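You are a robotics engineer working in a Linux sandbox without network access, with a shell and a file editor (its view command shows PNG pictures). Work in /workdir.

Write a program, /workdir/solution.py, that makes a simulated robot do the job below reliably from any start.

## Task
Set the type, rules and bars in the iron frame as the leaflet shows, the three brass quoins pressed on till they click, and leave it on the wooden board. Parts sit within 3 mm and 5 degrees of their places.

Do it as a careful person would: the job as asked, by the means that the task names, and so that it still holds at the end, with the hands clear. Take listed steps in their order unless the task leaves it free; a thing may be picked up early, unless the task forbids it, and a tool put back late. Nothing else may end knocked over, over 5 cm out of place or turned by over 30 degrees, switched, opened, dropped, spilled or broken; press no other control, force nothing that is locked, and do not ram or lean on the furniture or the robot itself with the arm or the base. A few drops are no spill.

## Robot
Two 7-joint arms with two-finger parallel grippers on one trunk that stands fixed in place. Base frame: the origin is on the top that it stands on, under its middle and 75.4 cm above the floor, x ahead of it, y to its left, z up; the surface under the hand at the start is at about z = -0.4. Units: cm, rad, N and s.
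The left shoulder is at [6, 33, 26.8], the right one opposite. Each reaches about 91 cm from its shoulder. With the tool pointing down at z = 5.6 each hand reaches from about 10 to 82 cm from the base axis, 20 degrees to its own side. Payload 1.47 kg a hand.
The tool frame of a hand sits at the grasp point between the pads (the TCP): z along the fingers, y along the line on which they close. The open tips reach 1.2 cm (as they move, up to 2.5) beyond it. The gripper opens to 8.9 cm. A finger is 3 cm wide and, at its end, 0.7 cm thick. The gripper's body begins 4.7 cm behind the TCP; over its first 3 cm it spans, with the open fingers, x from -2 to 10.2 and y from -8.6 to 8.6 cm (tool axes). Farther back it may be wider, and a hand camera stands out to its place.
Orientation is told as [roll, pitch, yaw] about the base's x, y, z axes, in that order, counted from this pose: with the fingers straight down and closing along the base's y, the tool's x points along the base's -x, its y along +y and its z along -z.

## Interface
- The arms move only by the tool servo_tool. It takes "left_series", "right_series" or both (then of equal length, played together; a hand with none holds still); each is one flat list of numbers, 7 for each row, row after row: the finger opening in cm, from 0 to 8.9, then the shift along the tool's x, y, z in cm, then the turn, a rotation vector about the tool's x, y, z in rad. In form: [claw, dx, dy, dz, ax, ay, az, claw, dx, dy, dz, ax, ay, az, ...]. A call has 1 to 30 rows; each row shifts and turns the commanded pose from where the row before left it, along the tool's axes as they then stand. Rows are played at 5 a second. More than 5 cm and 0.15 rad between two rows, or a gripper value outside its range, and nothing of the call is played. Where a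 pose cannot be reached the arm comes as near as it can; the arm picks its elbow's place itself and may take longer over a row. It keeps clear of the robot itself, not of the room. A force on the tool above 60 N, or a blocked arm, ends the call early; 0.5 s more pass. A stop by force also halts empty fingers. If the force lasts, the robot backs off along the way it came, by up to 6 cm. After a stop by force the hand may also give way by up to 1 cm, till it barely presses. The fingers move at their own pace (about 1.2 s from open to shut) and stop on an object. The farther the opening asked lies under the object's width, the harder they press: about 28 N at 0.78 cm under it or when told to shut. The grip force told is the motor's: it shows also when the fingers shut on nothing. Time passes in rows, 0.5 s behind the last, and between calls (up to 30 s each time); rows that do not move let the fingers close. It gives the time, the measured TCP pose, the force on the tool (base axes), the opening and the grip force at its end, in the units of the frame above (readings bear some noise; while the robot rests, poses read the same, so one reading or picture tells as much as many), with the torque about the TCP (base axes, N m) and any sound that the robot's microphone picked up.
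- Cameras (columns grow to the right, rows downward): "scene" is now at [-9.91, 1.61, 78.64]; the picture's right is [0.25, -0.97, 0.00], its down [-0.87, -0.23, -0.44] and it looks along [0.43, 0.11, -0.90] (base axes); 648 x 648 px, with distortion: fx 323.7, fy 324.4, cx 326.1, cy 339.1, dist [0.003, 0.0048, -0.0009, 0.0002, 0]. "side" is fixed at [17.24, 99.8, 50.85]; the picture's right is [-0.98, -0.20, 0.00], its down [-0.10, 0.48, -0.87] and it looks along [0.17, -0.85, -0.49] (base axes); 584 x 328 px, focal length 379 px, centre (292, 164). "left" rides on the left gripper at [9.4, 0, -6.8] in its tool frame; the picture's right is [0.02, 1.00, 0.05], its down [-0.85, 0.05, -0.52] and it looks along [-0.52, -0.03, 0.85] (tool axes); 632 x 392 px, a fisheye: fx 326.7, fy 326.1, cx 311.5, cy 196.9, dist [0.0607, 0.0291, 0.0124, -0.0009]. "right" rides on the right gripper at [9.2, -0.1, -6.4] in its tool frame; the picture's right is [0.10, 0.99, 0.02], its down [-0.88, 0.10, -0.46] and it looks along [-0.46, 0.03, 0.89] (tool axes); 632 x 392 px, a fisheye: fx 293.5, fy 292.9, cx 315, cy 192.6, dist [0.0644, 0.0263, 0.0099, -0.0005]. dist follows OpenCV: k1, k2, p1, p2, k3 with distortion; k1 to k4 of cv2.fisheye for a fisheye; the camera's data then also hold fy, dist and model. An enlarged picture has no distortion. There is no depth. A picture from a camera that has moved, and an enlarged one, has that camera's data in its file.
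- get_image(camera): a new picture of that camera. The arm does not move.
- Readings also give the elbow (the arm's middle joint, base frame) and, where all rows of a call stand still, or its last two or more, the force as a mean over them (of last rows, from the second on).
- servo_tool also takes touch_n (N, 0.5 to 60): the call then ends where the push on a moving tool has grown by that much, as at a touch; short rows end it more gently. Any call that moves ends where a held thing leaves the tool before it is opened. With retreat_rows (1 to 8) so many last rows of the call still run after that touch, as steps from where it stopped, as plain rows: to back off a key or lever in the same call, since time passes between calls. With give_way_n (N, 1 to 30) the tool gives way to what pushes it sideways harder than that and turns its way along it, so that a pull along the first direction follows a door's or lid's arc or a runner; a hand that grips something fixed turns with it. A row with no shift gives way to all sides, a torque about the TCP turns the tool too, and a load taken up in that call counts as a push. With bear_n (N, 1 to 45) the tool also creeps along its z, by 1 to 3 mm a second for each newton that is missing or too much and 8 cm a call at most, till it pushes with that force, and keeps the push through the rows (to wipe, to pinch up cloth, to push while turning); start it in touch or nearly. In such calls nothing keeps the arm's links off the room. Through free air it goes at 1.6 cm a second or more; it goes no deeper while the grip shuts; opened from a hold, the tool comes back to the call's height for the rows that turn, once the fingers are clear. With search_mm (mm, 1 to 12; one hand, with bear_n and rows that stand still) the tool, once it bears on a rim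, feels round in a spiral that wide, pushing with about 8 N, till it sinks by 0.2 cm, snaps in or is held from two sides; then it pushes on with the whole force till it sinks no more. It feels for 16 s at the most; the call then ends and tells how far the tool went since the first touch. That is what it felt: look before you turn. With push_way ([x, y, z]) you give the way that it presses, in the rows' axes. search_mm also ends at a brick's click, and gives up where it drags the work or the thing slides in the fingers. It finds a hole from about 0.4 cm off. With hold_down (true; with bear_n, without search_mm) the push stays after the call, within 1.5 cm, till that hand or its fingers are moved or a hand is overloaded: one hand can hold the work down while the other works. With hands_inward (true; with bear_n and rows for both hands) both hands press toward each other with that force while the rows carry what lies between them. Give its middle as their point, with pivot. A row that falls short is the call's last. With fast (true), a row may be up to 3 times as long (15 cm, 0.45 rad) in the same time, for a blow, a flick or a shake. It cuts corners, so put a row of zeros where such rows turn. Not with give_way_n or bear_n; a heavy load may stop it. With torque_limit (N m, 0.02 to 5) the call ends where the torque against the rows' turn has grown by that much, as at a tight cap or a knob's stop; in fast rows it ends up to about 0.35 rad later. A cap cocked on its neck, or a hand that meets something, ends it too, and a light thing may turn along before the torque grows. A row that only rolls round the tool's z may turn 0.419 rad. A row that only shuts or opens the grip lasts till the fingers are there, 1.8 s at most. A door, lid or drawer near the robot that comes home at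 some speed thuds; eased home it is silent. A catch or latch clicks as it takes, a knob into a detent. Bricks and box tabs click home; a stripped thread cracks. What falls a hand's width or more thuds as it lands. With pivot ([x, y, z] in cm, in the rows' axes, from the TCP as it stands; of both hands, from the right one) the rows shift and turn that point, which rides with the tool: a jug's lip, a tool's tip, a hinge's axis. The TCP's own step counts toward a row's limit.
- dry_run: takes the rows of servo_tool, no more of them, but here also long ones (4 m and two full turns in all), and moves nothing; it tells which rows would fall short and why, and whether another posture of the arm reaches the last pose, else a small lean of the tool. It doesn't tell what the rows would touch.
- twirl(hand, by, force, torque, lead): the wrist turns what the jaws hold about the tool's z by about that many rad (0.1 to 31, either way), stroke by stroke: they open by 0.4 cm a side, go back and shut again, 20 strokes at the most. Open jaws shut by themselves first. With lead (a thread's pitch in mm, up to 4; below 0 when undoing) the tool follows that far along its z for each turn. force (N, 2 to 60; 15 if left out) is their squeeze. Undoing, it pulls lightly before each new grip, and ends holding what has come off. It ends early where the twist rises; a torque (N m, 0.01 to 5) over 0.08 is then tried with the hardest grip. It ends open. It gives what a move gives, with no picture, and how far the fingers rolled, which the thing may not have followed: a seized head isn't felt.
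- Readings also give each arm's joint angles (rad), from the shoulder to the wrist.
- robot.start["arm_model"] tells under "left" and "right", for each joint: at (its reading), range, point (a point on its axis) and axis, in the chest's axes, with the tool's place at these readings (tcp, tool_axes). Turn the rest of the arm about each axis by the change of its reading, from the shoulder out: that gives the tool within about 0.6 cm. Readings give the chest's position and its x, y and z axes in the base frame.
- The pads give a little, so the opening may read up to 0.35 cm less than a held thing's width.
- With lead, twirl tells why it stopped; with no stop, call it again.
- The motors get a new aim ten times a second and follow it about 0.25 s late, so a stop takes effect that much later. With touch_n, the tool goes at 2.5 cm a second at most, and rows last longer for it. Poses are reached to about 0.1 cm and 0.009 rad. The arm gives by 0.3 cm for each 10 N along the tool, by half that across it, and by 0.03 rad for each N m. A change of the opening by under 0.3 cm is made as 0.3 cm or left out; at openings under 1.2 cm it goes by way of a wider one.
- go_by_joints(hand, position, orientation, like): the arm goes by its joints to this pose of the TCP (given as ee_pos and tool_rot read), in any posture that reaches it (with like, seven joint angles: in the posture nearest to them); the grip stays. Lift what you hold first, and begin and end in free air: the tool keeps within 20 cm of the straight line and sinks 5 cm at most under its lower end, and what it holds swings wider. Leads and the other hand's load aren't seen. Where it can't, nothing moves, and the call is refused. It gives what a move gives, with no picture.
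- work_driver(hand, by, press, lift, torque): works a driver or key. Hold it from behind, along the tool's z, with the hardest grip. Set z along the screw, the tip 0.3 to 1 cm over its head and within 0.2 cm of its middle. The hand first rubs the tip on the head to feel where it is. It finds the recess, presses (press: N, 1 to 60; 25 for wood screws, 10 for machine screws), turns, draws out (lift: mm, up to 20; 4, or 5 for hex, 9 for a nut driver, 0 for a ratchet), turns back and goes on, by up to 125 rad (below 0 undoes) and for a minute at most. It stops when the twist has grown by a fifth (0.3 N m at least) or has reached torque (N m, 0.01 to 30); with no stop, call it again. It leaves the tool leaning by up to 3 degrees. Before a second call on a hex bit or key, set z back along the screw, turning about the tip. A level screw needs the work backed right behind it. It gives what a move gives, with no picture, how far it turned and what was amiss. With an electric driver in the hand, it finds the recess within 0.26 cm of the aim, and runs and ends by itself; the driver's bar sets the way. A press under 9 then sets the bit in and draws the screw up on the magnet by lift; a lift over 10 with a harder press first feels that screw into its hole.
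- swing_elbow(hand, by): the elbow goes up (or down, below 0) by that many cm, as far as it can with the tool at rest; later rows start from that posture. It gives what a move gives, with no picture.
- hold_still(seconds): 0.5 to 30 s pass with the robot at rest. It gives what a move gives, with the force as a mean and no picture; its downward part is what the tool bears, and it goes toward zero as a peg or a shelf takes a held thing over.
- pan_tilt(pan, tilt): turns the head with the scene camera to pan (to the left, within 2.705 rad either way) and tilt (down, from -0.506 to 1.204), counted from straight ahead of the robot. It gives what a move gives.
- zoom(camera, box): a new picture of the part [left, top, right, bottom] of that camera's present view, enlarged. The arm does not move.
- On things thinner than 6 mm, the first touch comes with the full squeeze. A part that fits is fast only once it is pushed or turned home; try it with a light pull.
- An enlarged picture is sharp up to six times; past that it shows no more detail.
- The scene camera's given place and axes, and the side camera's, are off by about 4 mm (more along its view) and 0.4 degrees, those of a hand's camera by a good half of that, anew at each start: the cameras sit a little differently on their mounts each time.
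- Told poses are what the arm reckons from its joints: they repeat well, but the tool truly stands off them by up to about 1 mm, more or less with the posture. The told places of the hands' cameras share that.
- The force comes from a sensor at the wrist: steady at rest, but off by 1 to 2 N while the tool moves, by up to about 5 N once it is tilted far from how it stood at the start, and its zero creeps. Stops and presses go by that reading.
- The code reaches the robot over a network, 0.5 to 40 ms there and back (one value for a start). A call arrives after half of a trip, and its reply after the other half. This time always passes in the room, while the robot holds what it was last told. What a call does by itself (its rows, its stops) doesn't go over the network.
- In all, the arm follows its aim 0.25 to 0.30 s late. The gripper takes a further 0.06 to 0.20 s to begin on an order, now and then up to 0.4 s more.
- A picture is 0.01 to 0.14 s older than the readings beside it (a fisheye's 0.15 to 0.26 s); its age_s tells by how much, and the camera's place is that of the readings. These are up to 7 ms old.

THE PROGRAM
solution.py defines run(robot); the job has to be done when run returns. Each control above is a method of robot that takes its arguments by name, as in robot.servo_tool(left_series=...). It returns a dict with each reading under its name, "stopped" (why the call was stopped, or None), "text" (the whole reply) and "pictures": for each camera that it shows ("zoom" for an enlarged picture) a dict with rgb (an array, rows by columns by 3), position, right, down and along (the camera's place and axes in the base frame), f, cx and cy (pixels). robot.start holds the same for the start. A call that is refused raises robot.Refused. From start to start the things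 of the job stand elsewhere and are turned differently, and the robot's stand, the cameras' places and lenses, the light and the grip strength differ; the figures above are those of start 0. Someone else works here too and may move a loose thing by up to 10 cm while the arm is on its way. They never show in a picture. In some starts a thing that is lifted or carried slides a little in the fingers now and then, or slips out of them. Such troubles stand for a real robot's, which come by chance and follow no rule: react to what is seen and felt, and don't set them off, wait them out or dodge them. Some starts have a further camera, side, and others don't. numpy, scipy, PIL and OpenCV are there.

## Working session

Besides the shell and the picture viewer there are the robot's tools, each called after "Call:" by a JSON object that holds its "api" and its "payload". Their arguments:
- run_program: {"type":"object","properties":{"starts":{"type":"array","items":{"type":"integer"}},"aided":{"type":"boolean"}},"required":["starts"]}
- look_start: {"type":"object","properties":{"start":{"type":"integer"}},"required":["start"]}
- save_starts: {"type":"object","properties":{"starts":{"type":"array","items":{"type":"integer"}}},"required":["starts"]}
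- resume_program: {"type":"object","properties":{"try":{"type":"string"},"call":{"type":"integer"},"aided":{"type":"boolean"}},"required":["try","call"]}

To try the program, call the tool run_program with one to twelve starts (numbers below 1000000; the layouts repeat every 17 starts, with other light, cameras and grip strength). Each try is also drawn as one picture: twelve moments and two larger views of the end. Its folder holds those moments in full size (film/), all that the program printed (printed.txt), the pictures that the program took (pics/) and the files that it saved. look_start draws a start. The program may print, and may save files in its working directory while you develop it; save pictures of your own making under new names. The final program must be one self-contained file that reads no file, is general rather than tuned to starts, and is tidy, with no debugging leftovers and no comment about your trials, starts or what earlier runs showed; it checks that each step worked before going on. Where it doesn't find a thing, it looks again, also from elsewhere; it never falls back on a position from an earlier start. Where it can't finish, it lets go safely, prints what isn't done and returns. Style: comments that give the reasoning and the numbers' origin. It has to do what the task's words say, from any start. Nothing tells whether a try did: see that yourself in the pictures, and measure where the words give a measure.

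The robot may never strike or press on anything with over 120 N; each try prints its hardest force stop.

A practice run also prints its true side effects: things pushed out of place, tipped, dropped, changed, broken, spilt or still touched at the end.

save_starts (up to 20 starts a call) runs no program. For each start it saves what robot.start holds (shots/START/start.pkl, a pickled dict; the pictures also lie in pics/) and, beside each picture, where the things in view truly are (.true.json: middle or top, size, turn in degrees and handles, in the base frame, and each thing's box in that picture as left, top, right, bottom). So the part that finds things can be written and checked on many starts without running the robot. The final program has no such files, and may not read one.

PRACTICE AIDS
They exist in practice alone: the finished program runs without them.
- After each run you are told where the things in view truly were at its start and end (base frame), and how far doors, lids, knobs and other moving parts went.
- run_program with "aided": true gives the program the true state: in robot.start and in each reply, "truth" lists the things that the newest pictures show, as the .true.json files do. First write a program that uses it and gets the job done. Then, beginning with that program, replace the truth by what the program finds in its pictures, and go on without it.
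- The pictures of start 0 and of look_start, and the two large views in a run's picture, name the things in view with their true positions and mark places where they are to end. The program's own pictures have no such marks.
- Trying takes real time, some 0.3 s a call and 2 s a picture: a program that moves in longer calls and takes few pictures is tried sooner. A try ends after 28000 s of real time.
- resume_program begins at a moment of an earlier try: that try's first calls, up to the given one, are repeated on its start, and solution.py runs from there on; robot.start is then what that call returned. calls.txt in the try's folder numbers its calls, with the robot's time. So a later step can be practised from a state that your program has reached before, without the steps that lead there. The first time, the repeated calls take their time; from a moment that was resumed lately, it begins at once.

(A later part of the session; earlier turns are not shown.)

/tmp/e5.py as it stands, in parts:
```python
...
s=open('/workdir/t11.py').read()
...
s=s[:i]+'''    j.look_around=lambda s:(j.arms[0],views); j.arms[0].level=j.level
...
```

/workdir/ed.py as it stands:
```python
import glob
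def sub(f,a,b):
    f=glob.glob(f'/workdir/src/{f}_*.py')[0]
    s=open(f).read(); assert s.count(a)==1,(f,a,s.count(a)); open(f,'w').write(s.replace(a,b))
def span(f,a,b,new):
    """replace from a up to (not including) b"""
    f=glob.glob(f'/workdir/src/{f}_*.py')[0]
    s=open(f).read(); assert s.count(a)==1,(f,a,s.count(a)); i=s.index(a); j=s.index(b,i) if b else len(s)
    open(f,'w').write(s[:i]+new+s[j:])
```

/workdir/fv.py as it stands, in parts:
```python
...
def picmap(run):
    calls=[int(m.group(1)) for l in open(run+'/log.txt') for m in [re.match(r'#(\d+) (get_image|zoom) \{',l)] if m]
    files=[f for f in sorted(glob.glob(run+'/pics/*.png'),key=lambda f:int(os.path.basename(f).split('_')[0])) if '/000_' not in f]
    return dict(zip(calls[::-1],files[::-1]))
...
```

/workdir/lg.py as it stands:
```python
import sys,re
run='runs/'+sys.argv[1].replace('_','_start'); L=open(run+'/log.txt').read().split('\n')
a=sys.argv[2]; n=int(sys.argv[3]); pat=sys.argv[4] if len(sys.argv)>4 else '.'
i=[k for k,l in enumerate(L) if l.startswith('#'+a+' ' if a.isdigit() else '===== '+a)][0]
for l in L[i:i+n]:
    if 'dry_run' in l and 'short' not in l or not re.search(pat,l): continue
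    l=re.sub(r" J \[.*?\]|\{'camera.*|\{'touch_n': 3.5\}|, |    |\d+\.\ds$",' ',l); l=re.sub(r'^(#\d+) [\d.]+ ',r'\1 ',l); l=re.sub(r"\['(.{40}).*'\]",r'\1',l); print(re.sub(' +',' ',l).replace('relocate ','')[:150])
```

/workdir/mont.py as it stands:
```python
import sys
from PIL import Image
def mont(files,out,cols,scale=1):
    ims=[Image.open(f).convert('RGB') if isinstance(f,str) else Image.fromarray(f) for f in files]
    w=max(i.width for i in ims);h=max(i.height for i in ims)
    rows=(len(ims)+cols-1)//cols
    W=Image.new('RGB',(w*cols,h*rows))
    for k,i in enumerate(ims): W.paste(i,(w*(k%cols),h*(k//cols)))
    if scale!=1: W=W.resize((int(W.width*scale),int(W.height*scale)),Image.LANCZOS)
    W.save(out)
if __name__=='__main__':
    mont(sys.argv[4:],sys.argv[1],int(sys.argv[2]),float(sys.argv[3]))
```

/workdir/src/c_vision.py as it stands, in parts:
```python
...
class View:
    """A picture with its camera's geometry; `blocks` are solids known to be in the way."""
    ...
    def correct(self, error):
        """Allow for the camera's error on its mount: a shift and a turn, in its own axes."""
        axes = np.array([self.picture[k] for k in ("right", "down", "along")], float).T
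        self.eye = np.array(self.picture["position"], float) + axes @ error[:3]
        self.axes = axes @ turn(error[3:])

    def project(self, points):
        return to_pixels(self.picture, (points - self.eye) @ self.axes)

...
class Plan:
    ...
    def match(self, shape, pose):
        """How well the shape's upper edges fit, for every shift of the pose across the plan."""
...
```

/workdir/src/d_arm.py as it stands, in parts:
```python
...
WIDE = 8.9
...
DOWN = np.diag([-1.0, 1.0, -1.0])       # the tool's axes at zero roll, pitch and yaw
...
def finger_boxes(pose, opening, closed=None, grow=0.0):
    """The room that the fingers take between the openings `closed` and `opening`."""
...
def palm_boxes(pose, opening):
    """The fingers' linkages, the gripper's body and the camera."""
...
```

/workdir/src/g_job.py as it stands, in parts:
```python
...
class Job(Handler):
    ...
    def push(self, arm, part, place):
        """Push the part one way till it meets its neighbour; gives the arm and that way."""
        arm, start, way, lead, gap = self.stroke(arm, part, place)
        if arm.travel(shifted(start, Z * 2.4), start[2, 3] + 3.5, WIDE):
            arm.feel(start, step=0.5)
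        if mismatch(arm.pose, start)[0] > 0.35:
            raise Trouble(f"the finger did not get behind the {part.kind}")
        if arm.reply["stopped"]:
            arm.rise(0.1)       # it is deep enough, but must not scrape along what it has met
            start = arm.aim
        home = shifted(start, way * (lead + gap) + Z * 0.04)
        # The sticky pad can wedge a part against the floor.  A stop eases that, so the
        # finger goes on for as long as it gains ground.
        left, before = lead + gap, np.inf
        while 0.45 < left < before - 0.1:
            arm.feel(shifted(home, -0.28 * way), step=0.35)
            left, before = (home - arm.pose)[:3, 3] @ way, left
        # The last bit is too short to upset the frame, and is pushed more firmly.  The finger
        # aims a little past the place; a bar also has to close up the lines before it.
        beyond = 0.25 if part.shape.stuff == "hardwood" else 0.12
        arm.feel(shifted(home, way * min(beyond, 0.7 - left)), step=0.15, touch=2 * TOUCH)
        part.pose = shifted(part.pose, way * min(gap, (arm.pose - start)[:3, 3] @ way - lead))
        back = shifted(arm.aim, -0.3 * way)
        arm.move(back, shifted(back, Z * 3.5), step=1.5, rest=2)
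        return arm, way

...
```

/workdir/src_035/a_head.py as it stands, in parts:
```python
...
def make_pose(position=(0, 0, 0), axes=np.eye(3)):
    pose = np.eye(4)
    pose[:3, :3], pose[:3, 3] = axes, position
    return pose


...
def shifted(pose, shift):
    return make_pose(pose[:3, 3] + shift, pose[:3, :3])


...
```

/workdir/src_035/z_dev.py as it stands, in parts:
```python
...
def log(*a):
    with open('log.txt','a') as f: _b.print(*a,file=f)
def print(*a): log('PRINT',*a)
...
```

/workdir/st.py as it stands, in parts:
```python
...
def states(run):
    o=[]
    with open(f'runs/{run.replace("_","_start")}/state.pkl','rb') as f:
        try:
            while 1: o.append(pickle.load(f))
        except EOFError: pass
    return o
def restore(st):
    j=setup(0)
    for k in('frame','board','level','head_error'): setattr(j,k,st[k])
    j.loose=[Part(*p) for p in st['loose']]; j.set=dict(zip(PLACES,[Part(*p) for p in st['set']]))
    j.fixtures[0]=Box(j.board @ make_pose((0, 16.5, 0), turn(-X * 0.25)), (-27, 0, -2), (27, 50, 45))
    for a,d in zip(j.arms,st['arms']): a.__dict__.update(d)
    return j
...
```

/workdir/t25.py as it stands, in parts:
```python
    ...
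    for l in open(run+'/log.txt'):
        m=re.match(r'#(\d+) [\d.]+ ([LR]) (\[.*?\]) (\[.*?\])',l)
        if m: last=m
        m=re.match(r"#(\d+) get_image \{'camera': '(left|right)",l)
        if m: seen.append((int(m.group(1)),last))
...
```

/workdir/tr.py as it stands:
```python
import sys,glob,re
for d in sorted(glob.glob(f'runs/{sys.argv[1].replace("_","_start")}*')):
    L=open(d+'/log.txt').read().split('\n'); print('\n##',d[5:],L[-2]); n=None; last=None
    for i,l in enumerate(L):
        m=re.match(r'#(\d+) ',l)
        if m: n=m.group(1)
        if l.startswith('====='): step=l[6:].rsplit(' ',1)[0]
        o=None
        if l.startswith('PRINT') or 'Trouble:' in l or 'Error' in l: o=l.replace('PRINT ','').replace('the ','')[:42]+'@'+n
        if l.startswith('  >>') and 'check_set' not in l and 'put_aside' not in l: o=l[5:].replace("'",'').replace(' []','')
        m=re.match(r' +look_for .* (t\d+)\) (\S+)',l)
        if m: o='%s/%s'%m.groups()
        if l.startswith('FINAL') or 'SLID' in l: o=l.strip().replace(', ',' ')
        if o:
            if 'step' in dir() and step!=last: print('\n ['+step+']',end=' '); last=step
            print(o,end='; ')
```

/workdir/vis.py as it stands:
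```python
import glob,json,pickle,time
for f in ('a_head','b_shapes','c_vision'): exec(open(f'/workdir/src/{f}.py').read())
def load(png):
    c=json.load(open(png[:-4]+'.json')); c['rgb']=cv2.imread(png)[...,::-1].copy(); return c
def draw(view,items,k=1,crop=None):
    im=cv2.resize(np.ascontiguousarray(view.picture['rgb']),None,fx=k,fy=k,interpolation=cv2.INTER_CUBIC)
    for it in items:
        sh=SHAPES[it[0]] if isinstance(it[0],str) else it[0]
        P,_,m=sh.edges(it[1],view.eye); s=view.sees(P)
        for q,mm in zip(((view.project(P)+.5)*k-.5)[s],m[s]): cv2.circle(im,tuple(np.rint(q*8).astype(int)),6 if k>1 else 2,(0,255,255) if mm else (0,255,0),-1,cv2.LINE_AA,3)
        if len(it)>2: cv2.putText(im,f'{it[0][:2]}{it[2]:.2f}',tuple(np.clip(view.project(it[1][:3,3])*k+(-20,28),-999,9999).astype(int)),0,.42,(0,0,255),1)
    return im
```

```bash
cd /workdir && python3 tr.py 039; echo; for s in 266 271; do grep -h "GAPS\|=====" runs/039_start$s/log.txt | sed 's/ *GAPS [a-zA-Z ]*//; s/===== /\n/; s/  */ /g' | tr '\n' '~' | sed 's/~~/\n/g; s/~/ /g' | cut -c1-260; echo; done
```

```text
## 039_start266 real 2668 cpu 394

 [long bar] t88/0.49; t61/0.39; t0/0.81; 
 [quoin] quoin does not go down on its pin@887; quoin does not go down on its pin@987; FINAL 20 [[0.02 -0.05 0.02] [-0.03 -0.05 0.08] [-0.01 -0.03 0.09] [0.11 -0.13 0.06] [0.01 -0.01 -0.04]]; The forme is set and all three quoins have@1139; 
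## 039_start271 real 1459 cpu 163

 [short bar] finger did not get behind short bar@636; t0/0.85; 
 [quoin] FINAL 20 [[0.01 -0.03 0.05] [0.08 -0.04 0.05] [-0.01 -0.04 0.1] [0.0 -0.01 0.04] [0.02 -0.01 0.03]]; The forme is set and all three quoins have@790; 
 rule 0 [2.05 1.66] -0.2 [ 1.59 -0.04] 0.1 [0.07 0.03] 0.1
star 0 [0.36 1.61] 0.1 [0.32 0.06] 0.6 [-0.06 0.04] 0.3
N 0 [1.53 0.07] 0.3 [-0.04 0.05] 0.3
E 0 [0.37 1.67] 0.4 [ 0.37 -0.01] 0.0 [-0.04 0.04] -0.2
P 0 [0.7 1.63] 1.0 [ 0.72 -0.09] 0.2 [0.74 0.43] -1.7 [0.02 0.45] -0.0 [-0.01 -0. ] -0.1
O 0 [0.23 1.7 ] 0.5 [ 0.26 -0.01] -0.5 [ 0.03 -0.02] -0.8
star 0 [1.63 0.13] -0.2 [0.01 0.17] -0.3
rule 0 [1.91 1.65] -0.1 [ 1.62 -0. ] 0.4 [-0.03 0.05] 0.3
O 0 [0.24 1.68] -0.0 [ 0.33 -0.01] 0.1 [-0. 0.05] 0.2
I 0 [1.58 0.09] 0.1 [0.02 0.07] 0.5
D 0 [0.31 1.83] -0.2 [0.37 0.03] 0.0 [-0. 0.06] 0.2
U 0 [0.51 2.09] 0.0 [0.56 0.01] -0.1 [-0.02 0.05] -0.3
T 0 [1.62 0.04] 0.2 [0. 0.08] 0.1
S 0 [1.62 0.7 ] 0.0 [-0.02 0.73] 0.2 [ 0.01 -0.02] -0.0
rule 0 [1.62 1.62] -0.4 [ 1.57 -0.02] 0.2 [-0.04 -0. ] -0.0
long bar 0
long bar 1 [1.89 0.38] 0.2 [0.05 0.36] -0.2 [ 0.05 -0.03] 0.5
short bar 0 [0.7 1.51] 4.0 [ 0.66 -0.01] 2.7 [0.31 0.01] 1.7 [0.13 0.03] 0.3
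quoin 0
quoin 0
quoin 0
short bar 1
short bar 1 [ 0.36 -0.06] -0.1 [ 0.05 -0.11] -0.3
quoin 1
short bar 2
short bar 2 [ 0.42 -0.03] -0.1 [-0. 0.03] -0.4
short bar 3 [0.63 0.11] 0.1 [0.39 0.1 ] -0.0 [0.07 0.09] -0.0
short bar 4 [0.57 0.04] -0.1 [0.41 0.04] -0.2 [0.4 0.03] -0.4 [0.33 0.05] -0.3 [0.37 0.04] -0.5 [0.02 0.04] -0.1
short bar 5 [0.52 0.1 ] -0.0 [0.08 0.1 ] 0.1
quoin 2 

 rule 0 [1.77 1.65] -0.1 [ 1.82 -0.05] -0.0 [ 0.08 -0.01] -0.2
star 0 [1.64 0.05] 0.1 [-0.06 0.06] 0.2
N 0 [0.19 1.6 ] 0.1 [0.23 0.02] 0.1 [-0.02 -0. ] 0.2
E 0 [0.53 1.64] 1.0 [ 0.56 -0.03] 0.2 [-0.03 -0.02] 0.0
P 0 [1.67 0.01] 0.3 [0.07 0.02] 0.3
O 0 [1.72 0.11] -0.1 [0.03 0.14] -1.1
star 0 [0.83 1.71] 0.0 [ 0.85 -0.05] 0.3 [0.02 0.01] 0.1
rule 0 [2.1 1.67] -0.4 [1.49 0.03] 0.8 [-0.03 0.16] 0.8
O 0 [0.22 1.74] 0.2 [ 0.25 -0. ] 0.1 [-0.03 -0. ] 0.5
I 0 [1.69 0.19] 0.6 [0.03 0.18] 0.7
D 0 [0.16 1.73] 0.1 [ 0.16 -0.01] 0.3
U 0 [0.34 1.65] 0.1 [ 0.32 -0.01] 0.9 [0.01 0.03] -0.0
T 0 [0.56 1.61] 0.8 [ 0.51 -0.02] 0.3 [-0.02 -0.02] 0.3
S 0 [0.46 1.72] 0.1 [ 0.5 -0.04] -0.1 [ 0.02 -0.03] 0.3
rule 0 [2.02 1.61] -0.4 [ 1.46 -0.06] -0.0 [-0.02 -0.02] -0.2
long bar 0 [1.83 0.4 ] 0.1 [-0.04 0.41] -0.2 [-0.02 0.02] 0.3
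short bar 0 [0.72 1.84] 4.9 [ 0.64 -0.01] 3.0 [0.03 0.03] -0.0
short bar 1 [0.64 0.04] 0.0 [0.03 0.04] 0.1
short bar 2 [0.61 0.05] -0.2 [ 0.3 -0. ] 0.1
short bar 3
short bar 3 [0.78 0.04] 0.6 [-0.01 -0.14] 0.1
short bar 4 [0.87 0.04] -0.6 [-0.01 0.04] -0.2
quoin 0
quoin 0
quoin 0 
```

```bash
cd /workdir && python3 lg.py 039_271 "short bar 0" 230 "touch_n|GAPS|short bar|PRINT|get_image" | tail -n +14 | cut -c1-120 | grep -v "^ short bar.*0\.[0-3]. d" | head -90
```

```text
#584 R [24.47 1.46 4.31] [11 0 -105] F [0.4 0.0 0.0] w 8.88 0.0 
#585 R [24.77 1.39 4.29] [11 0 -105] F [-4.3 1.5 -0.2] w 8.88 0.3 {'touch_n': 7.0} 
#587 get_image 
 short bar (26.10 1.50 0.98 y-11.9 t0) 0.85 d0.08 
 GAPS short bar [ 0.64 -0.01] 3.0
#590 R [26.91 4.57 4.29] [-11 0 165] F [0.2 -0.3 0.7] w 8.88 0.0 
#591 R [27.07 5.27 4.28] [-11 0 165] F [0.2 -0.5 0.8] w 8.88 0.0 
#592 R [27.17 5.51 4.22] [-11 0 165] F [-1.7 -5.7 1.2] w 8.88 0.6 {'touch_n': 7.0} 
#594 get_image 
 short bar (26.08 1.47 0.98 y-15.0 t0) 0.76 d0.66 
 GAPS short bar [0.03 0.03] -0.0
 short bar (26.08 1.47 0.98 y-15.0 t0) 0.77 d0.60 
#603 get_image 
#605 get_image 
#607 get_image 
 short bar (25.94 1.46 0.98 y-14.7 t0) 0.81 d0.66 
 short bar (25.97 1.47 0.98 y-15.2 t0) 0.89 d0.64 
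===== short bar 1
#610 get_image 
 short bar (25.94 1.42 0.97 y-14.9 t0) 0.82 d0.06 
 GAPS short bar [0.64 0.04] 0.0
#615 L [26.81 4.57 4.33] [-12 0 165] F [-0.7 -0.3 -0.7] w 8.83 0.0 
#616 L [26.95 5.15 4.42] [-11 0 165] F [-0.6 -0.3 -0.6] w 8.83 0.0 
#617 L [27.08 5.49 4.44] [-11 0 165] F [-1.5 -4.3 -1.3] w 8.88 1.0 {'touch_n': 7.0} 
#619 get_image 
 short bar (26.09 1.99 0.97 y-14.8 t0) 0.43 d0.05 
 GAPS short bar [0.03 0.04] 0.1
 short bar (25.96 1.53 0.97 y-14.9 t0) 0.83 d0.53 
#621 get_image 
#623 get_image 
#625 get_image 
 short bar (25.96 1.51 0.97 y-14.8 t0) 0.89 d0.55 
 short bar (25.96 1.54 0.97 y-14.6 t0) 0.83 d0.52 
===== short bar 2
#628 get_image 
 short bar (25.97 1.48 0.97 y-15.1 t0) 0.88 d0.03 
 GAPS short bar [0.61 0.05] -0.2
#630 L [26.81 4.6 4.26] [12 0 -15] F [-0.5 -0.1 -0.5] w 8.83 0.0 
#631 L [26.98 5.19 4.28] [12 0 -15] F [-1.1 -0.2 0.0] w 8.88 0.4 
#632 L [27.09 5.51 4.38] [11 0 -15] F [-1.3 -4.2 -1.4] w 8.88 1.0 {'touch_n': 7.0} 
#634 get_image 
 short bar (25.94 1.20 0.97 y-14.7 t0) 0.86 d0.88 
 GAPS short bar [ 0.3 -0. ] 0.1
#636 L [26.96 4.83 4.79] [11 0 -15] F [-0.6 -0.4 1.6] w 8.88 1.2 ["stopped in row 5 (left hand): the force on the tool c
PRINT the finger did not get behind the short bar
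===== short bar 3
#649 get_image 
#661 get_image 
#663 get_image 
#665 get_image 
 look_for short bar (25.95 1.37 0.97 y-14.1 t0) 0.85 
===== short bar 3
#667 get_image 
 short bar (25.91 1.31 0.97 y-14.2 t0) 0.81 d0.07 
 GAPS short bar [0.78 0.04] 0.6
#669 L [26.76 4.44 4.25] [-11 0 165] F [-0.7 0.2 -0.6] w 8.83 0.0 
#670 L [26.95 5.24 4.32] [-11 0 165] F [-0.6 -0.1 -0.7] w 8.88 0.1 
#671 L [27.1 5.51 4.35] [-11 0 165] F [-2.2 -5.5 -1.6] w 8.88 1.6 {'touch_n': 7.0} 
#673 get_image 
 short bar (26.27 1.93 0.97 y-14.8 t0) 0.45 d0.21 
 GAPS short bar [-0.01 -0.14] 0.1
 short bar (25.90 1.22 0.97 y-15.1 t0) 0.78 d0.89 
#675 get_image 
#677 get_image 
#679 get_image 
```

```bash
cd /workdir && cat > e1.py <<'EOF'
from ed import *
sub('g','''        back = shifted(arm.aim, -0.3 * way)
''','''        back = shifted(arm.pose, -0.35 * way)       # rising in touch, it would roll the part over
''')
EOF
python3 e1.py; python3 lg.py 039_266 "short bar 0" 60 "touch_n|GAPS|short bar|PRINT" | tail -n +14 | cut -c1-120 | grep -v "^ short bar.*0\.[0-3]. d" | head -30;  python3 lg.py 039_266 "quoin 0" 900 "QUOIN|PRINT|====" | tr '\n' ';' | sed 's/QUOIN//g; s/ 0\. *\]/]/g' | cut -c1-1800; python3 lg.py 039_266 "long bar 0" 40 | cut -c1-120 | head -30; grep -m2 survey runs/039_start266/log.txt | cut -c1-80
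```

```text
 GAPS short bar [ 0.66 -0.01] 2.7
#727 R [28.49 -6.36 4.04] [-11 0 177] F [0.0 -0.8 -0.3] w 8.89 0.0 
#728 R [28.5 -5.94 4.01] [-11 0 177] F [0.0 -1.4 0.0] w 8.89 0.2 ["stopped in row 3 (right hand): the force on the tool 
#729 R [28.53 -5.72 4.2] [-12 0 177] F [0.2 -1.8 1.4] w 8.89 0.2 ["stopped in row 2 (right hand): the force on the tool 
#730 R [28.5 -5.73 4.2] [-12 0 177] F [-0.3 -1.2 -0.1] w 8.89 0.1 ["stopped in row 1 (right hand): the force on the tool
#731 R [28.59 -5.55 4.23] [-11 0 176] F [0.1 -2.0 1.4] w 8.89 0.3 {'touch_n': 7.0} ["stopped in row 4 (right hand): the 
 short bar (28.33 -9.38 0.76 y178.4 t0) 0.88 d0.31 
 GAPS short bar [0.31 0.01] 1.7
#735 R [28.48 -5.88 3.99] [-11 0 177] F [-0.1 -1.0 0.0] w 8.89 0.0 
===== quoin 0;  [0. 0.] 0.14;===== quoin 0;  [0. 0.] 0.13;===== quoin 0;  [0. 0.] 1.79;  [-0.2 0.] 1.92;  [0.2 0.] 1.93;  [-0.1 0.17] 1.92;  [-0.1 -0.17] 0.98;  [0.1 0.17] 0.96;  [ 0.1 -0.17] 0.93;  [-0.3 0.17] 0.87;  [-0.3 -0.17] 0.58;  [0.3 0.17] 0.94;  [ 0.3 -0.17] 0.94;  [0. 0.35] 1.53;  [ 0. -0.35] 1.07;  [-0.4 0.] 0.83;  [0.4 0.] 0.95;  [-0.2 0.35] 1.64;  [-0.2 -0.35] 1.67;  [0.2 0.35] 1.93;  [ 0.2 -0.35] 1.65;PRINT the quoin does not go down on its pin;===== short bar 1;===== short bar 1;===== quoin 1;  [0. 0.] 0.5;  [-0.2 0.] 0.79;  [0.2 0.] 0.55;  [-0.1 0.17] 1.79;  [-0.1 -0.17] 0.79;  [0.1 0.17] 1.77;  [ 0.1 -0.17] 0.76;  [-0.3 0.17] 1.78;  [-0.3 -0.17] 0.89;  [0.3 0.17] 1.79;  [ 0.3 -0.17] 0.7;  [0. 0.35] 1.8;  [ 0. -0.35] 1.53;  [-0.4 0.] 0.81;  [0.4 0.] 0.8;  [-0.2 0.35] 1.35;  [-0.2 -0.35] 1.05;  [0.2 0.35] 1.79;  [ 0.2 -0.35] 1.51;PRINT the quoin does not go down on its pin;===== short bar 2;===== short bar 2;===== short bar 3;===== short bar 4;===== short bar 5;===== quoin 2;  [0. 0.] 0.34;PRINT The forme is set and all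 three quoins have clicked.;
===== long bar 0
#607 R [27.07 -1.83 13.96] [0 0 -9] F [0.0 -0.9 -0.5] w 8.89 0.0 
#608 get_image 
#609 R [27.07 -1.84 13.97] [0 0 -124] F [0.2 -0.9 -0.2] w 8.89 0.0 
#610 get_image 
#611 R [27.08 -1.82 13.98] [0 0 122] F [-0.2 -1.0 -0.4] w 8.89 0.0 
#612 get_image 
 look_for long bar (33.86 -1.99 3.72 y86.6 t88) 0.49 
#613 L [37.69 37.66 26.08] [0 0 99] F [0.4 -0.1 -0.4] w 8.89 0.0 
#614 R [27.08 -1.83 13.98] [0 0 122] F [0.2 -0.8 -0.5] w 8.89 0.1 
#615 R [27.08 -1.83 13.98] [0 0 122] F [0.0 -0.7 -0.2] w 8.89 0.1 
#616 R [27.04 -1.83 13.97] [0 0 121] F [0.1 -0.7 -0.2] w 8.89 0.0 {'hand': 'right' 'position': [27.060993441585886 -1.82
#617 R [37.58 -37.85 25.87] [0 0 -99] F [0.0 -0.8 -0.6] w 8.89 0.0 
#618 pan_tilt {'pan': 0.0 'tilt': 1.15} 
#619 get_image 
#620 zoom 
#621 zoom 
#622 zoom 
#623 R [37.58 -37.84 25.87] [0 0 -99] F [0.3 -0.7 -0.4] w 8.89 0.0 
#624 R [37.58 -37.84 25.87] [0 0 -99] F [0.2 -0.8 -0.3] w 8.89 0.0 
#625 R [37.63 -37.83 25.92] [0 0 -99] F [0.0 -0.9 0.0] w 8.89 0.1 {'hand': 'right' 'position': [37.62247214576735 -37.80
#626 R [30.45 -53.55 25.95] [0 0 -130] F [0.0 -0.8 -0.6] w 8.89 0.0 
#627 L [30.31 44.64 26.04] [0 0 -154] F [0.3 -0.2 -0.3] w 8.89 0.2 
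#628 zoom 
#629 L [30.5 53.57 26.06] [0 0 130] F [0.0 -0.3 -0.2] w 8.89 0.1 
#630 R [30.29 -44.71 25.94] [0 0 154] F [-0.2 -0.9 -0.4] w 8.89 0.1 
#631 zoom 
#632 R [30.5 -53.63 26.0] [0 0 -130] F [0.0 -0.8 -0.5] w 8.89 0.0 
#633 L [31.29 23.67 26.02] [0 0 160] F [0.4 0.0 -0.2] w 8.89 0.1 
#634 zoom 
    survey missing ['long bar'] rule(38.63 -22.53 0.26 y90.0 t0) rule(25.52 -24.
    survey missing ['long bar'] short bar(29.00 -35.02 0.26 y177.6 t0) quoin(18.
```

```bash
cd /workdir; cat fv.py; cat st.py; python3 tr.py 038 | grep -v "short bar\|long bar" | cut -c1-700
```

```text
"""fv.py RUN call[,call..] [k] [cols]: draw the fits of those picture calls"""
from vis import *
import sys,re,os
from mont import mont
def picmap(run):
    calls=[int(m.group(1)) for l in open(run+'/log.txt') for m in [re.match(r'#(\d+) (get_image|zoom) \{',l)] if m]
    files=[f for f in sorted(glob.glob(run+'/pics/*.png'),key=lambda f:int(os.path.basename(f).split('_')[0])) if '/000_' not in f]
    return dict(zip(calls[::-1],files[::-1]))
def fits(run):
    o=[]
    with open(run+'/fits.pkl','rb') as f:
        try:
            while 1: o.append(pickle.load(f))
        except EOFError: pass
    return o
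def blocks(f):
    return [Box(make_pose(m,a),-h,h) for a,m,h in f[7]]
def getview(run,c):
    v=View(load(picmap(run)[c])); F=[f for f in fits(run) if f[0]==c]
    if F: v.eye,v.axes=F[0][1:3]
    return v,F
def rundir(r): return glob.glob(f'/workdir/runs/{r}*')[0] if '_' not in r else '/workdir/runs/'+r.replace('_','_start')
if __name__=='__main__':
    k=float(sys.argv[3]) if len(sys.argv)>3 else 1; ims=[]
    for c in sys.argv[2].split(','):
        run=rundir(sys.argv[1]+('_'+c.split(':')[0] if ':' in c else '')); c=int(c.split(':')[-1])
        v,F=getview(run,abs(c)); ims.append(draw(v,[(f[3],f[5],f[6]) for f in F if c>0],k))
    mont(ims,'v/a.png',min(len(ims),int(sys.argv[4]) if len(sys.argv)>4 else 2))
from t4 import *
def states(run):
    o=[]
    with open(f'runs/{run.replace("_","_start")}/state.pkl','rb') as f:
        try:
            while 1: o.append(pickle.load(f))
        except EOFError: pass
    return o
def restore(st):
    j=setup(0)
    for k in('frame','board','level','head_error'): setattr(j,k,st[k])
    j.loose=[Part(*p) for p in st['loose']]; j.set=dict(zip(PLACES,[Part(*p) for p in st['set']]))
    j.fixtures[0]=Box(j.board @ make_pose((0, 16.5, 0), turn(-X * 0.25)), (-27, 0, -2), (27, 50, 45))
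    for a,d in zip(j.arms,st['arms']): a.__dict__.update(d)
    return j
if __name__=='__main__':
    n,st=states(sys.argv[1])[int(sys.argv[2])]; j=restore(st); print(n,len(j.set),j.level,j.board[:3,3],j.frame[:3,3])
    for p in j.loose: q=inverse(j.frame)@p.pose; print(p.kind,q[:3,3].round(2),np.degrees(yaw_of(q)).round())

## 038_start257 real 2285 cpu 489

 [T] SLID T 0.39; 
 [quoin] FORCED DROP@577; quoin did not come along@579; t69/0.46; t91/0.40; t132/0.57; t90/0.26; move_aside [quoin]; move_aside [quoin]; make_room [quoin]; drag_clear [quoin]; t143/0.50; t135/0.42; t34/0.47; t106/0.41; t65/0.45; t167/0.29; t90/0.36; t90/0.20; t90/0.21; t90/0.24; t74/0.24; t90/0.30; t90/0.26; t90/0.29; t90/0.35; quoin is nowhere to be seen@864; FINAL 17 [[0.01 0.03 0.09] [0.04 0.02 -0.0]]; Not set: quoin, quoin, quoin@882; 
## 038_start259 real 2336 cpu 415

 [quoin] FORCED DROP@642; quoin did not come along@644; t1/0.65; t2/0.58; quoin is not where it was@717; t0/0.67; FORCED DROP@791; quoin did not come along@793; t158/0.43; t50/0.59; t15/0.34; t166/0.45; move_aside [quoin]; fingers did not close on quoin@895; t98/0.38; t65/0.54; t157/0.35; move_aside [quoin]; hand_over; FINAL 20 [[0.0 -0.0 0.07] [0.03 0.04 0.03] [-0.01 -0.02 0.11] [0.02 -0.02 0.08] [0.02 0.02 -0.02]]; The forme is set and all three quoins have@1113; 
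## 038_start261 real 3419 cpu 670

 [quoin] FORCED DROP@650; quoin did not come along@652; t70/0.59; t70/0.54; t90/0.43; t120/0.50; move_aside [quoin]; fingers met something on way down to quoin@759; t70/0.56; t70/0.53; move_aside [quoin]; quoin is not where it was@855; t70/0.58; move_aside [quoin]; quoin is not where it was@896; t70/0.58; t70/0.54; move_aside [quoin]; quoin is not where it was@992; t109/0.42; t70/0.54; t97/0.37; move_aside [quoin]; quoin is not where it was@1100; t70/0.55; t70/0.53; move_aside [quoin]; quoin is not where it was@1193; t70/0.51; t69/0.52; t97/0.34; move_aside [quoin]; hand_over; FORCED DROP@1330; quoin did not come along@1332; t90/0.58; t90/0.62; t90/0.58; move_aside [quoin]; hand_over; FINAL 
## 038_start263 real 1388 cpu 130

 [quoin] FORCED DROP@654; quoin did not come along@656; t0/0.71; FINAL 20 [[0.02 0.01 0.09] [0.02 0.07 0.04] [0.01 0.02 0.12] [-0.01 0.02 0.08] [-0.04 -0.0 0.12]]; The forme is set and all three quoins have@731; 
## 038_start266 real 2830 cpu 784

## 038_start270 real 2250 cpu 482

 [P] SLID P 0.26; 
 [U] SLID U 0.25; 
 [T] SLID T 0.23; 
 [quoin] quoin is not where it was@587; t0/0.67; t0/0.76; FORCED DROP@638; quoin did not come along@640; t2/0.69; FORCED DROP@680; quoin did not come along@682; t102/0.36; t69/0.41; t73/0.50; t90/0.26; t90/0.51; t33/0.29; t90/0.43; t100/0.34; t90/0.38; t134/0.51; t90/0.27; t90/0.30; t90/0.22; t90/0.24; t90/0.31; t101/0.19; quoin is nowhere to be seen@892; FINAL 17 [[-0.03 -0.01 0.05] [0.06 -0.01 -0.01]]; Not set: quoin, quoin, quoin@909; 
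```

```bash
cd /workdir && cat > qv.py <<'EOF'
"""qv.py: collect quoin look_for cases -> qcases.pkl"""
from fv import picmap,rundir,load,re
from st import *
import glob
out=[]
for run in sorted(glob.glob('runs/03[1-8]_start*')+glob.glob('runs/026_start*')):
    r=run[5:].replace('_start','_')
    if r.startswith(('032','033','034','037')): continue
    txt=open(run+'/log.txt').read()
    if 'look_for quoin' not in txt: continue
    S=states(r); pm=picmap(run); seen=[]; fresh=False
    for l in txt.split('\n'):
        m=re.match(r'#(\d+) [\d.]+ ([LR]) (\[.*?\]) (\[.*?\])',l)
        if m: last=m
        if l.startswith('PRINT') or 'drag_clear' in l: fresh=True
        m=re.match(r"#(\d+) get_image \{'camera': '(left|right)",l)
        if m: seen.append((int(m.group(1)),last))
        m=re.match(r' +look_for quoin \((\S+) (\S+) (\S+) y\S+ t(\d+)\) (\S+)',l)
        if m:
            st=[x for x in S if x[0]<=seen[-1][0]][-1][1]
            V=[(pm[c],eval(p.group(3)),eval(p.group(4))) for c,p in seen[-3:]]
            out.append(dict(name='%s@%d'%(r,seen[-1][0]),st=st,arm='LR'.index(last.group(2)),V=V,fresh=fresh,old=m.groups())); fresh=False
pickle.dump(out,open('qcases.pkl','wb'))
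print(len(out)); print(' '.join('%d:%s t%s/%s'%(i,c['name'],*c['old'][3:]) for i,c in enumerate(out) if c['fresh']))
EOF
OMP_NUM_THREADS=1 python3 qv.py; cat vis.py | head -40; cat mont.py
```

```text
91
0:026_172@1296 t90/0.69 1:026_175@795 t0/0.74 2:026_184@878 t90/0.63 5:026_186@748 t90/0.72 6:031_191@620 t0/0.74 7:031_191@661 t0/0.73 8:031_199@675 t0/0.70 9:031_202@659 t0/0.76 10:031_202@700 t0/0.76 11:035_204@617 t0/0.82 12:036_245@825 t180/0.63 14:036_247@727 t46/0.68 15:036_254@1052 t90/0.59 17:036_254@1152 t90/0.66 19:036_254@1246 t90/0.64 20:036_254@1288 t90/0.65 21:036_254@1332 t90/0.69 22:038_257@608 t69/0.46 26:038_257@684 t143/0.50 41:038_259@670 t1/0.65 43:038_259@743 t0/0.67 44:038_259@822 t158/0.43 48:038_259@927 t98/0.38 51:038_261@681 t70/0.59 55:038_261@791 t70/0.56 57:038_261@890 t70/0.58 58:038_261@925 t70/0.58 60:038_261@1021 t109/0.42 63:038_261@1129 t70/0.55 65:038_261@1225 t70/0.51 68:038_261@1364 t90/0.58 71:038_263@685 t0/0.71 72:038_270@616 t0/0.67 74:038_270@672 t2/0.69 75:038_270@714 t102/0.36
import glob,json,pickle,time
for f in ('a_head','b_shapes','c_vision'): exec(open(f'/workdir/src/{f}.py').read())
def load(png):
    c=json.load(open(png[:-4]+'.json')); c['rgb']=cv2.imread(png)[...,::-1].copy(); return c
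def draw(view,items,k=1,crop=None):
    im=cv2.resize(np.ascontiguousarray(view.picture['rgb']),None,fx=k,fy=k,interpolation=cv2.INTER_CUBIC)
    for it in items:
        sh=SHAPES[it[0]] if isinstance(it[0],str) else it[0]
        P,_,m=sh.edges(it[1],view.eye); s=view.sees(P)
        for q,mm in zip(((view.project(P)+.5)*k-.5)[s],m[s]): cv2.circle(im,tuple(np.rint(q*8).astype(int)),6 if k>1 else 2,(0,255,255) if mm else (0,255,0),-1,cv2.LINE_AA,3)
        if len(it)>2: cv2.putText(im,f'{it[0][:2]}{it[2]:.2f}',tuple(np.clip(view.project(it[1][:3,3])*k+(-20,28),-999,9999).astype(int)),0,.42,(0,0,255),1)
    return im
import sys
from PIL import Image
def mont(files,out,cols,scale=1):
    ims=[Image.open(f).convert('RGB') if isinstance(f,str) else Image.fromarray(f) for f in files]
    w=max(i.width for i in ims);h=max(i.height for i in ims)
    rows=(len(ims)+cols-1)//cols
    W=Image.new('RGB',(w*cols,h*rows))
    for k,i in enumerate(ims): W.paste(i,(w*(k%cols),h*(k//cols)))
    if scale!=1: W=W.resize((int(W.width*scale),int(W.height*scale)),Image.LANCZOS)
    W.save(out)
if __name__=='__main__':
    mont(sys.argv[4:],sys.argv[1],int(sys.argv[2]),float(sys.argv[3]))
```

```bash
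cd /workdir && cat > qc.py <<'EOF'
from st import *
from vis import load,draw
from mont import mont
C=pickle.load(open('qcases.pkl','rb'))
def case(i):
    c=C[i]; j=restore(c['st']); a=j.arms[c['arm']]; V=[]
    for f,p,r in c['V']:
        pose=make_pose(p,Rotation.from_euler('xyz',r,degrees=True).as_matrix()@DOWN)
        V.append(View(load(f),finger_boxes(pose,WIDE,grow=.12)+palm_boxes(pose,WIDE))); V[-1].correct(a.camera_error)
    j.look_around=lambda s:(a,V)
    return j,a,V,np.r_[pose[:2,3],j.level]
def crop(v,pt,items=(),r=55,k=2):
    im=draw(v,items,k); x,y=(v.project(np.array(pt,float))*k).astype(int); im=cv2.copyMakeBorder(im,*[r*k]*4,cv2.BORDER_CONSTANT)
    x=np.clip(x,0,im.shape[1]-2*r*k); y=np.clip(y,0,im.shape[0]-2*r*k)
    return np.ascontiguousarray(im[y:y+2*r*k,x:x+2*r*k])
if __name__=='__main__':
    ims=[]
    for s in sys.argv[1].split(','):
        i,k=map(int,s.split(':')); j,a,V,spot=case(i); ims.append(V[k].picture['rgb'][:330,60:570])
    mont(ims,'v/a.png',3)
EOF
OMP_NUM_THREADS=1 python3 qc.py 22:0,22:1,22:2,44:0,44:1,44:2,75:0,75:1,75:2
```

```text
(no output)
```

View /workdir/v/a.png

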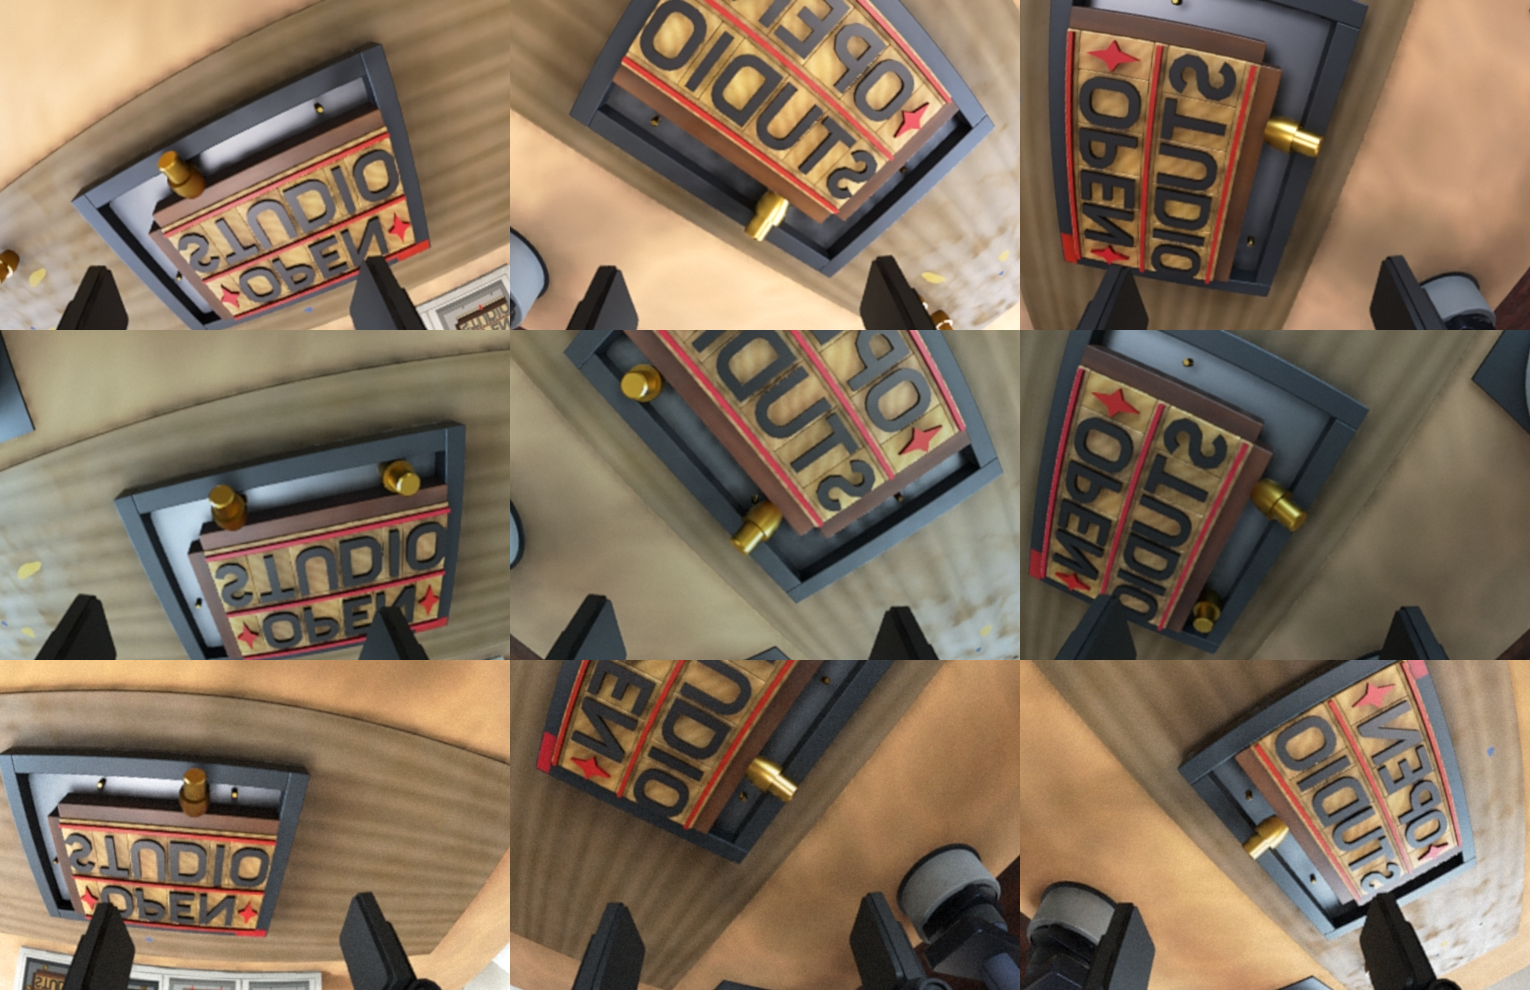

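```bash
cd /workdir && cp -r src src_039 && cat > q2.py <<'EOF'
from qc import *
ims=[]
for s in sys.argv[1].split(','):
    i,k=map(int,s.split(':')); j,a,V,spot=case(i); v=V[k]; y=v.log@np.float32(eval(sys.argv[2]))
    ims.append(cv2.applyColorMap(np.uint8(np.clip((y+.2)*170,0,255)),cv2.COLORMAP_TURBO)[:330,60:570,::-1])
mont(ims,'v/a.png',3,.75)
EOF
OMP_NUM_THREADS=1 python3 q2.py 22:0,22:1,22:2,44:1,75:0,75:2,6:1,11:1,72:1 "(-.3,1.3,-1)"
```

```text
(no output)
```

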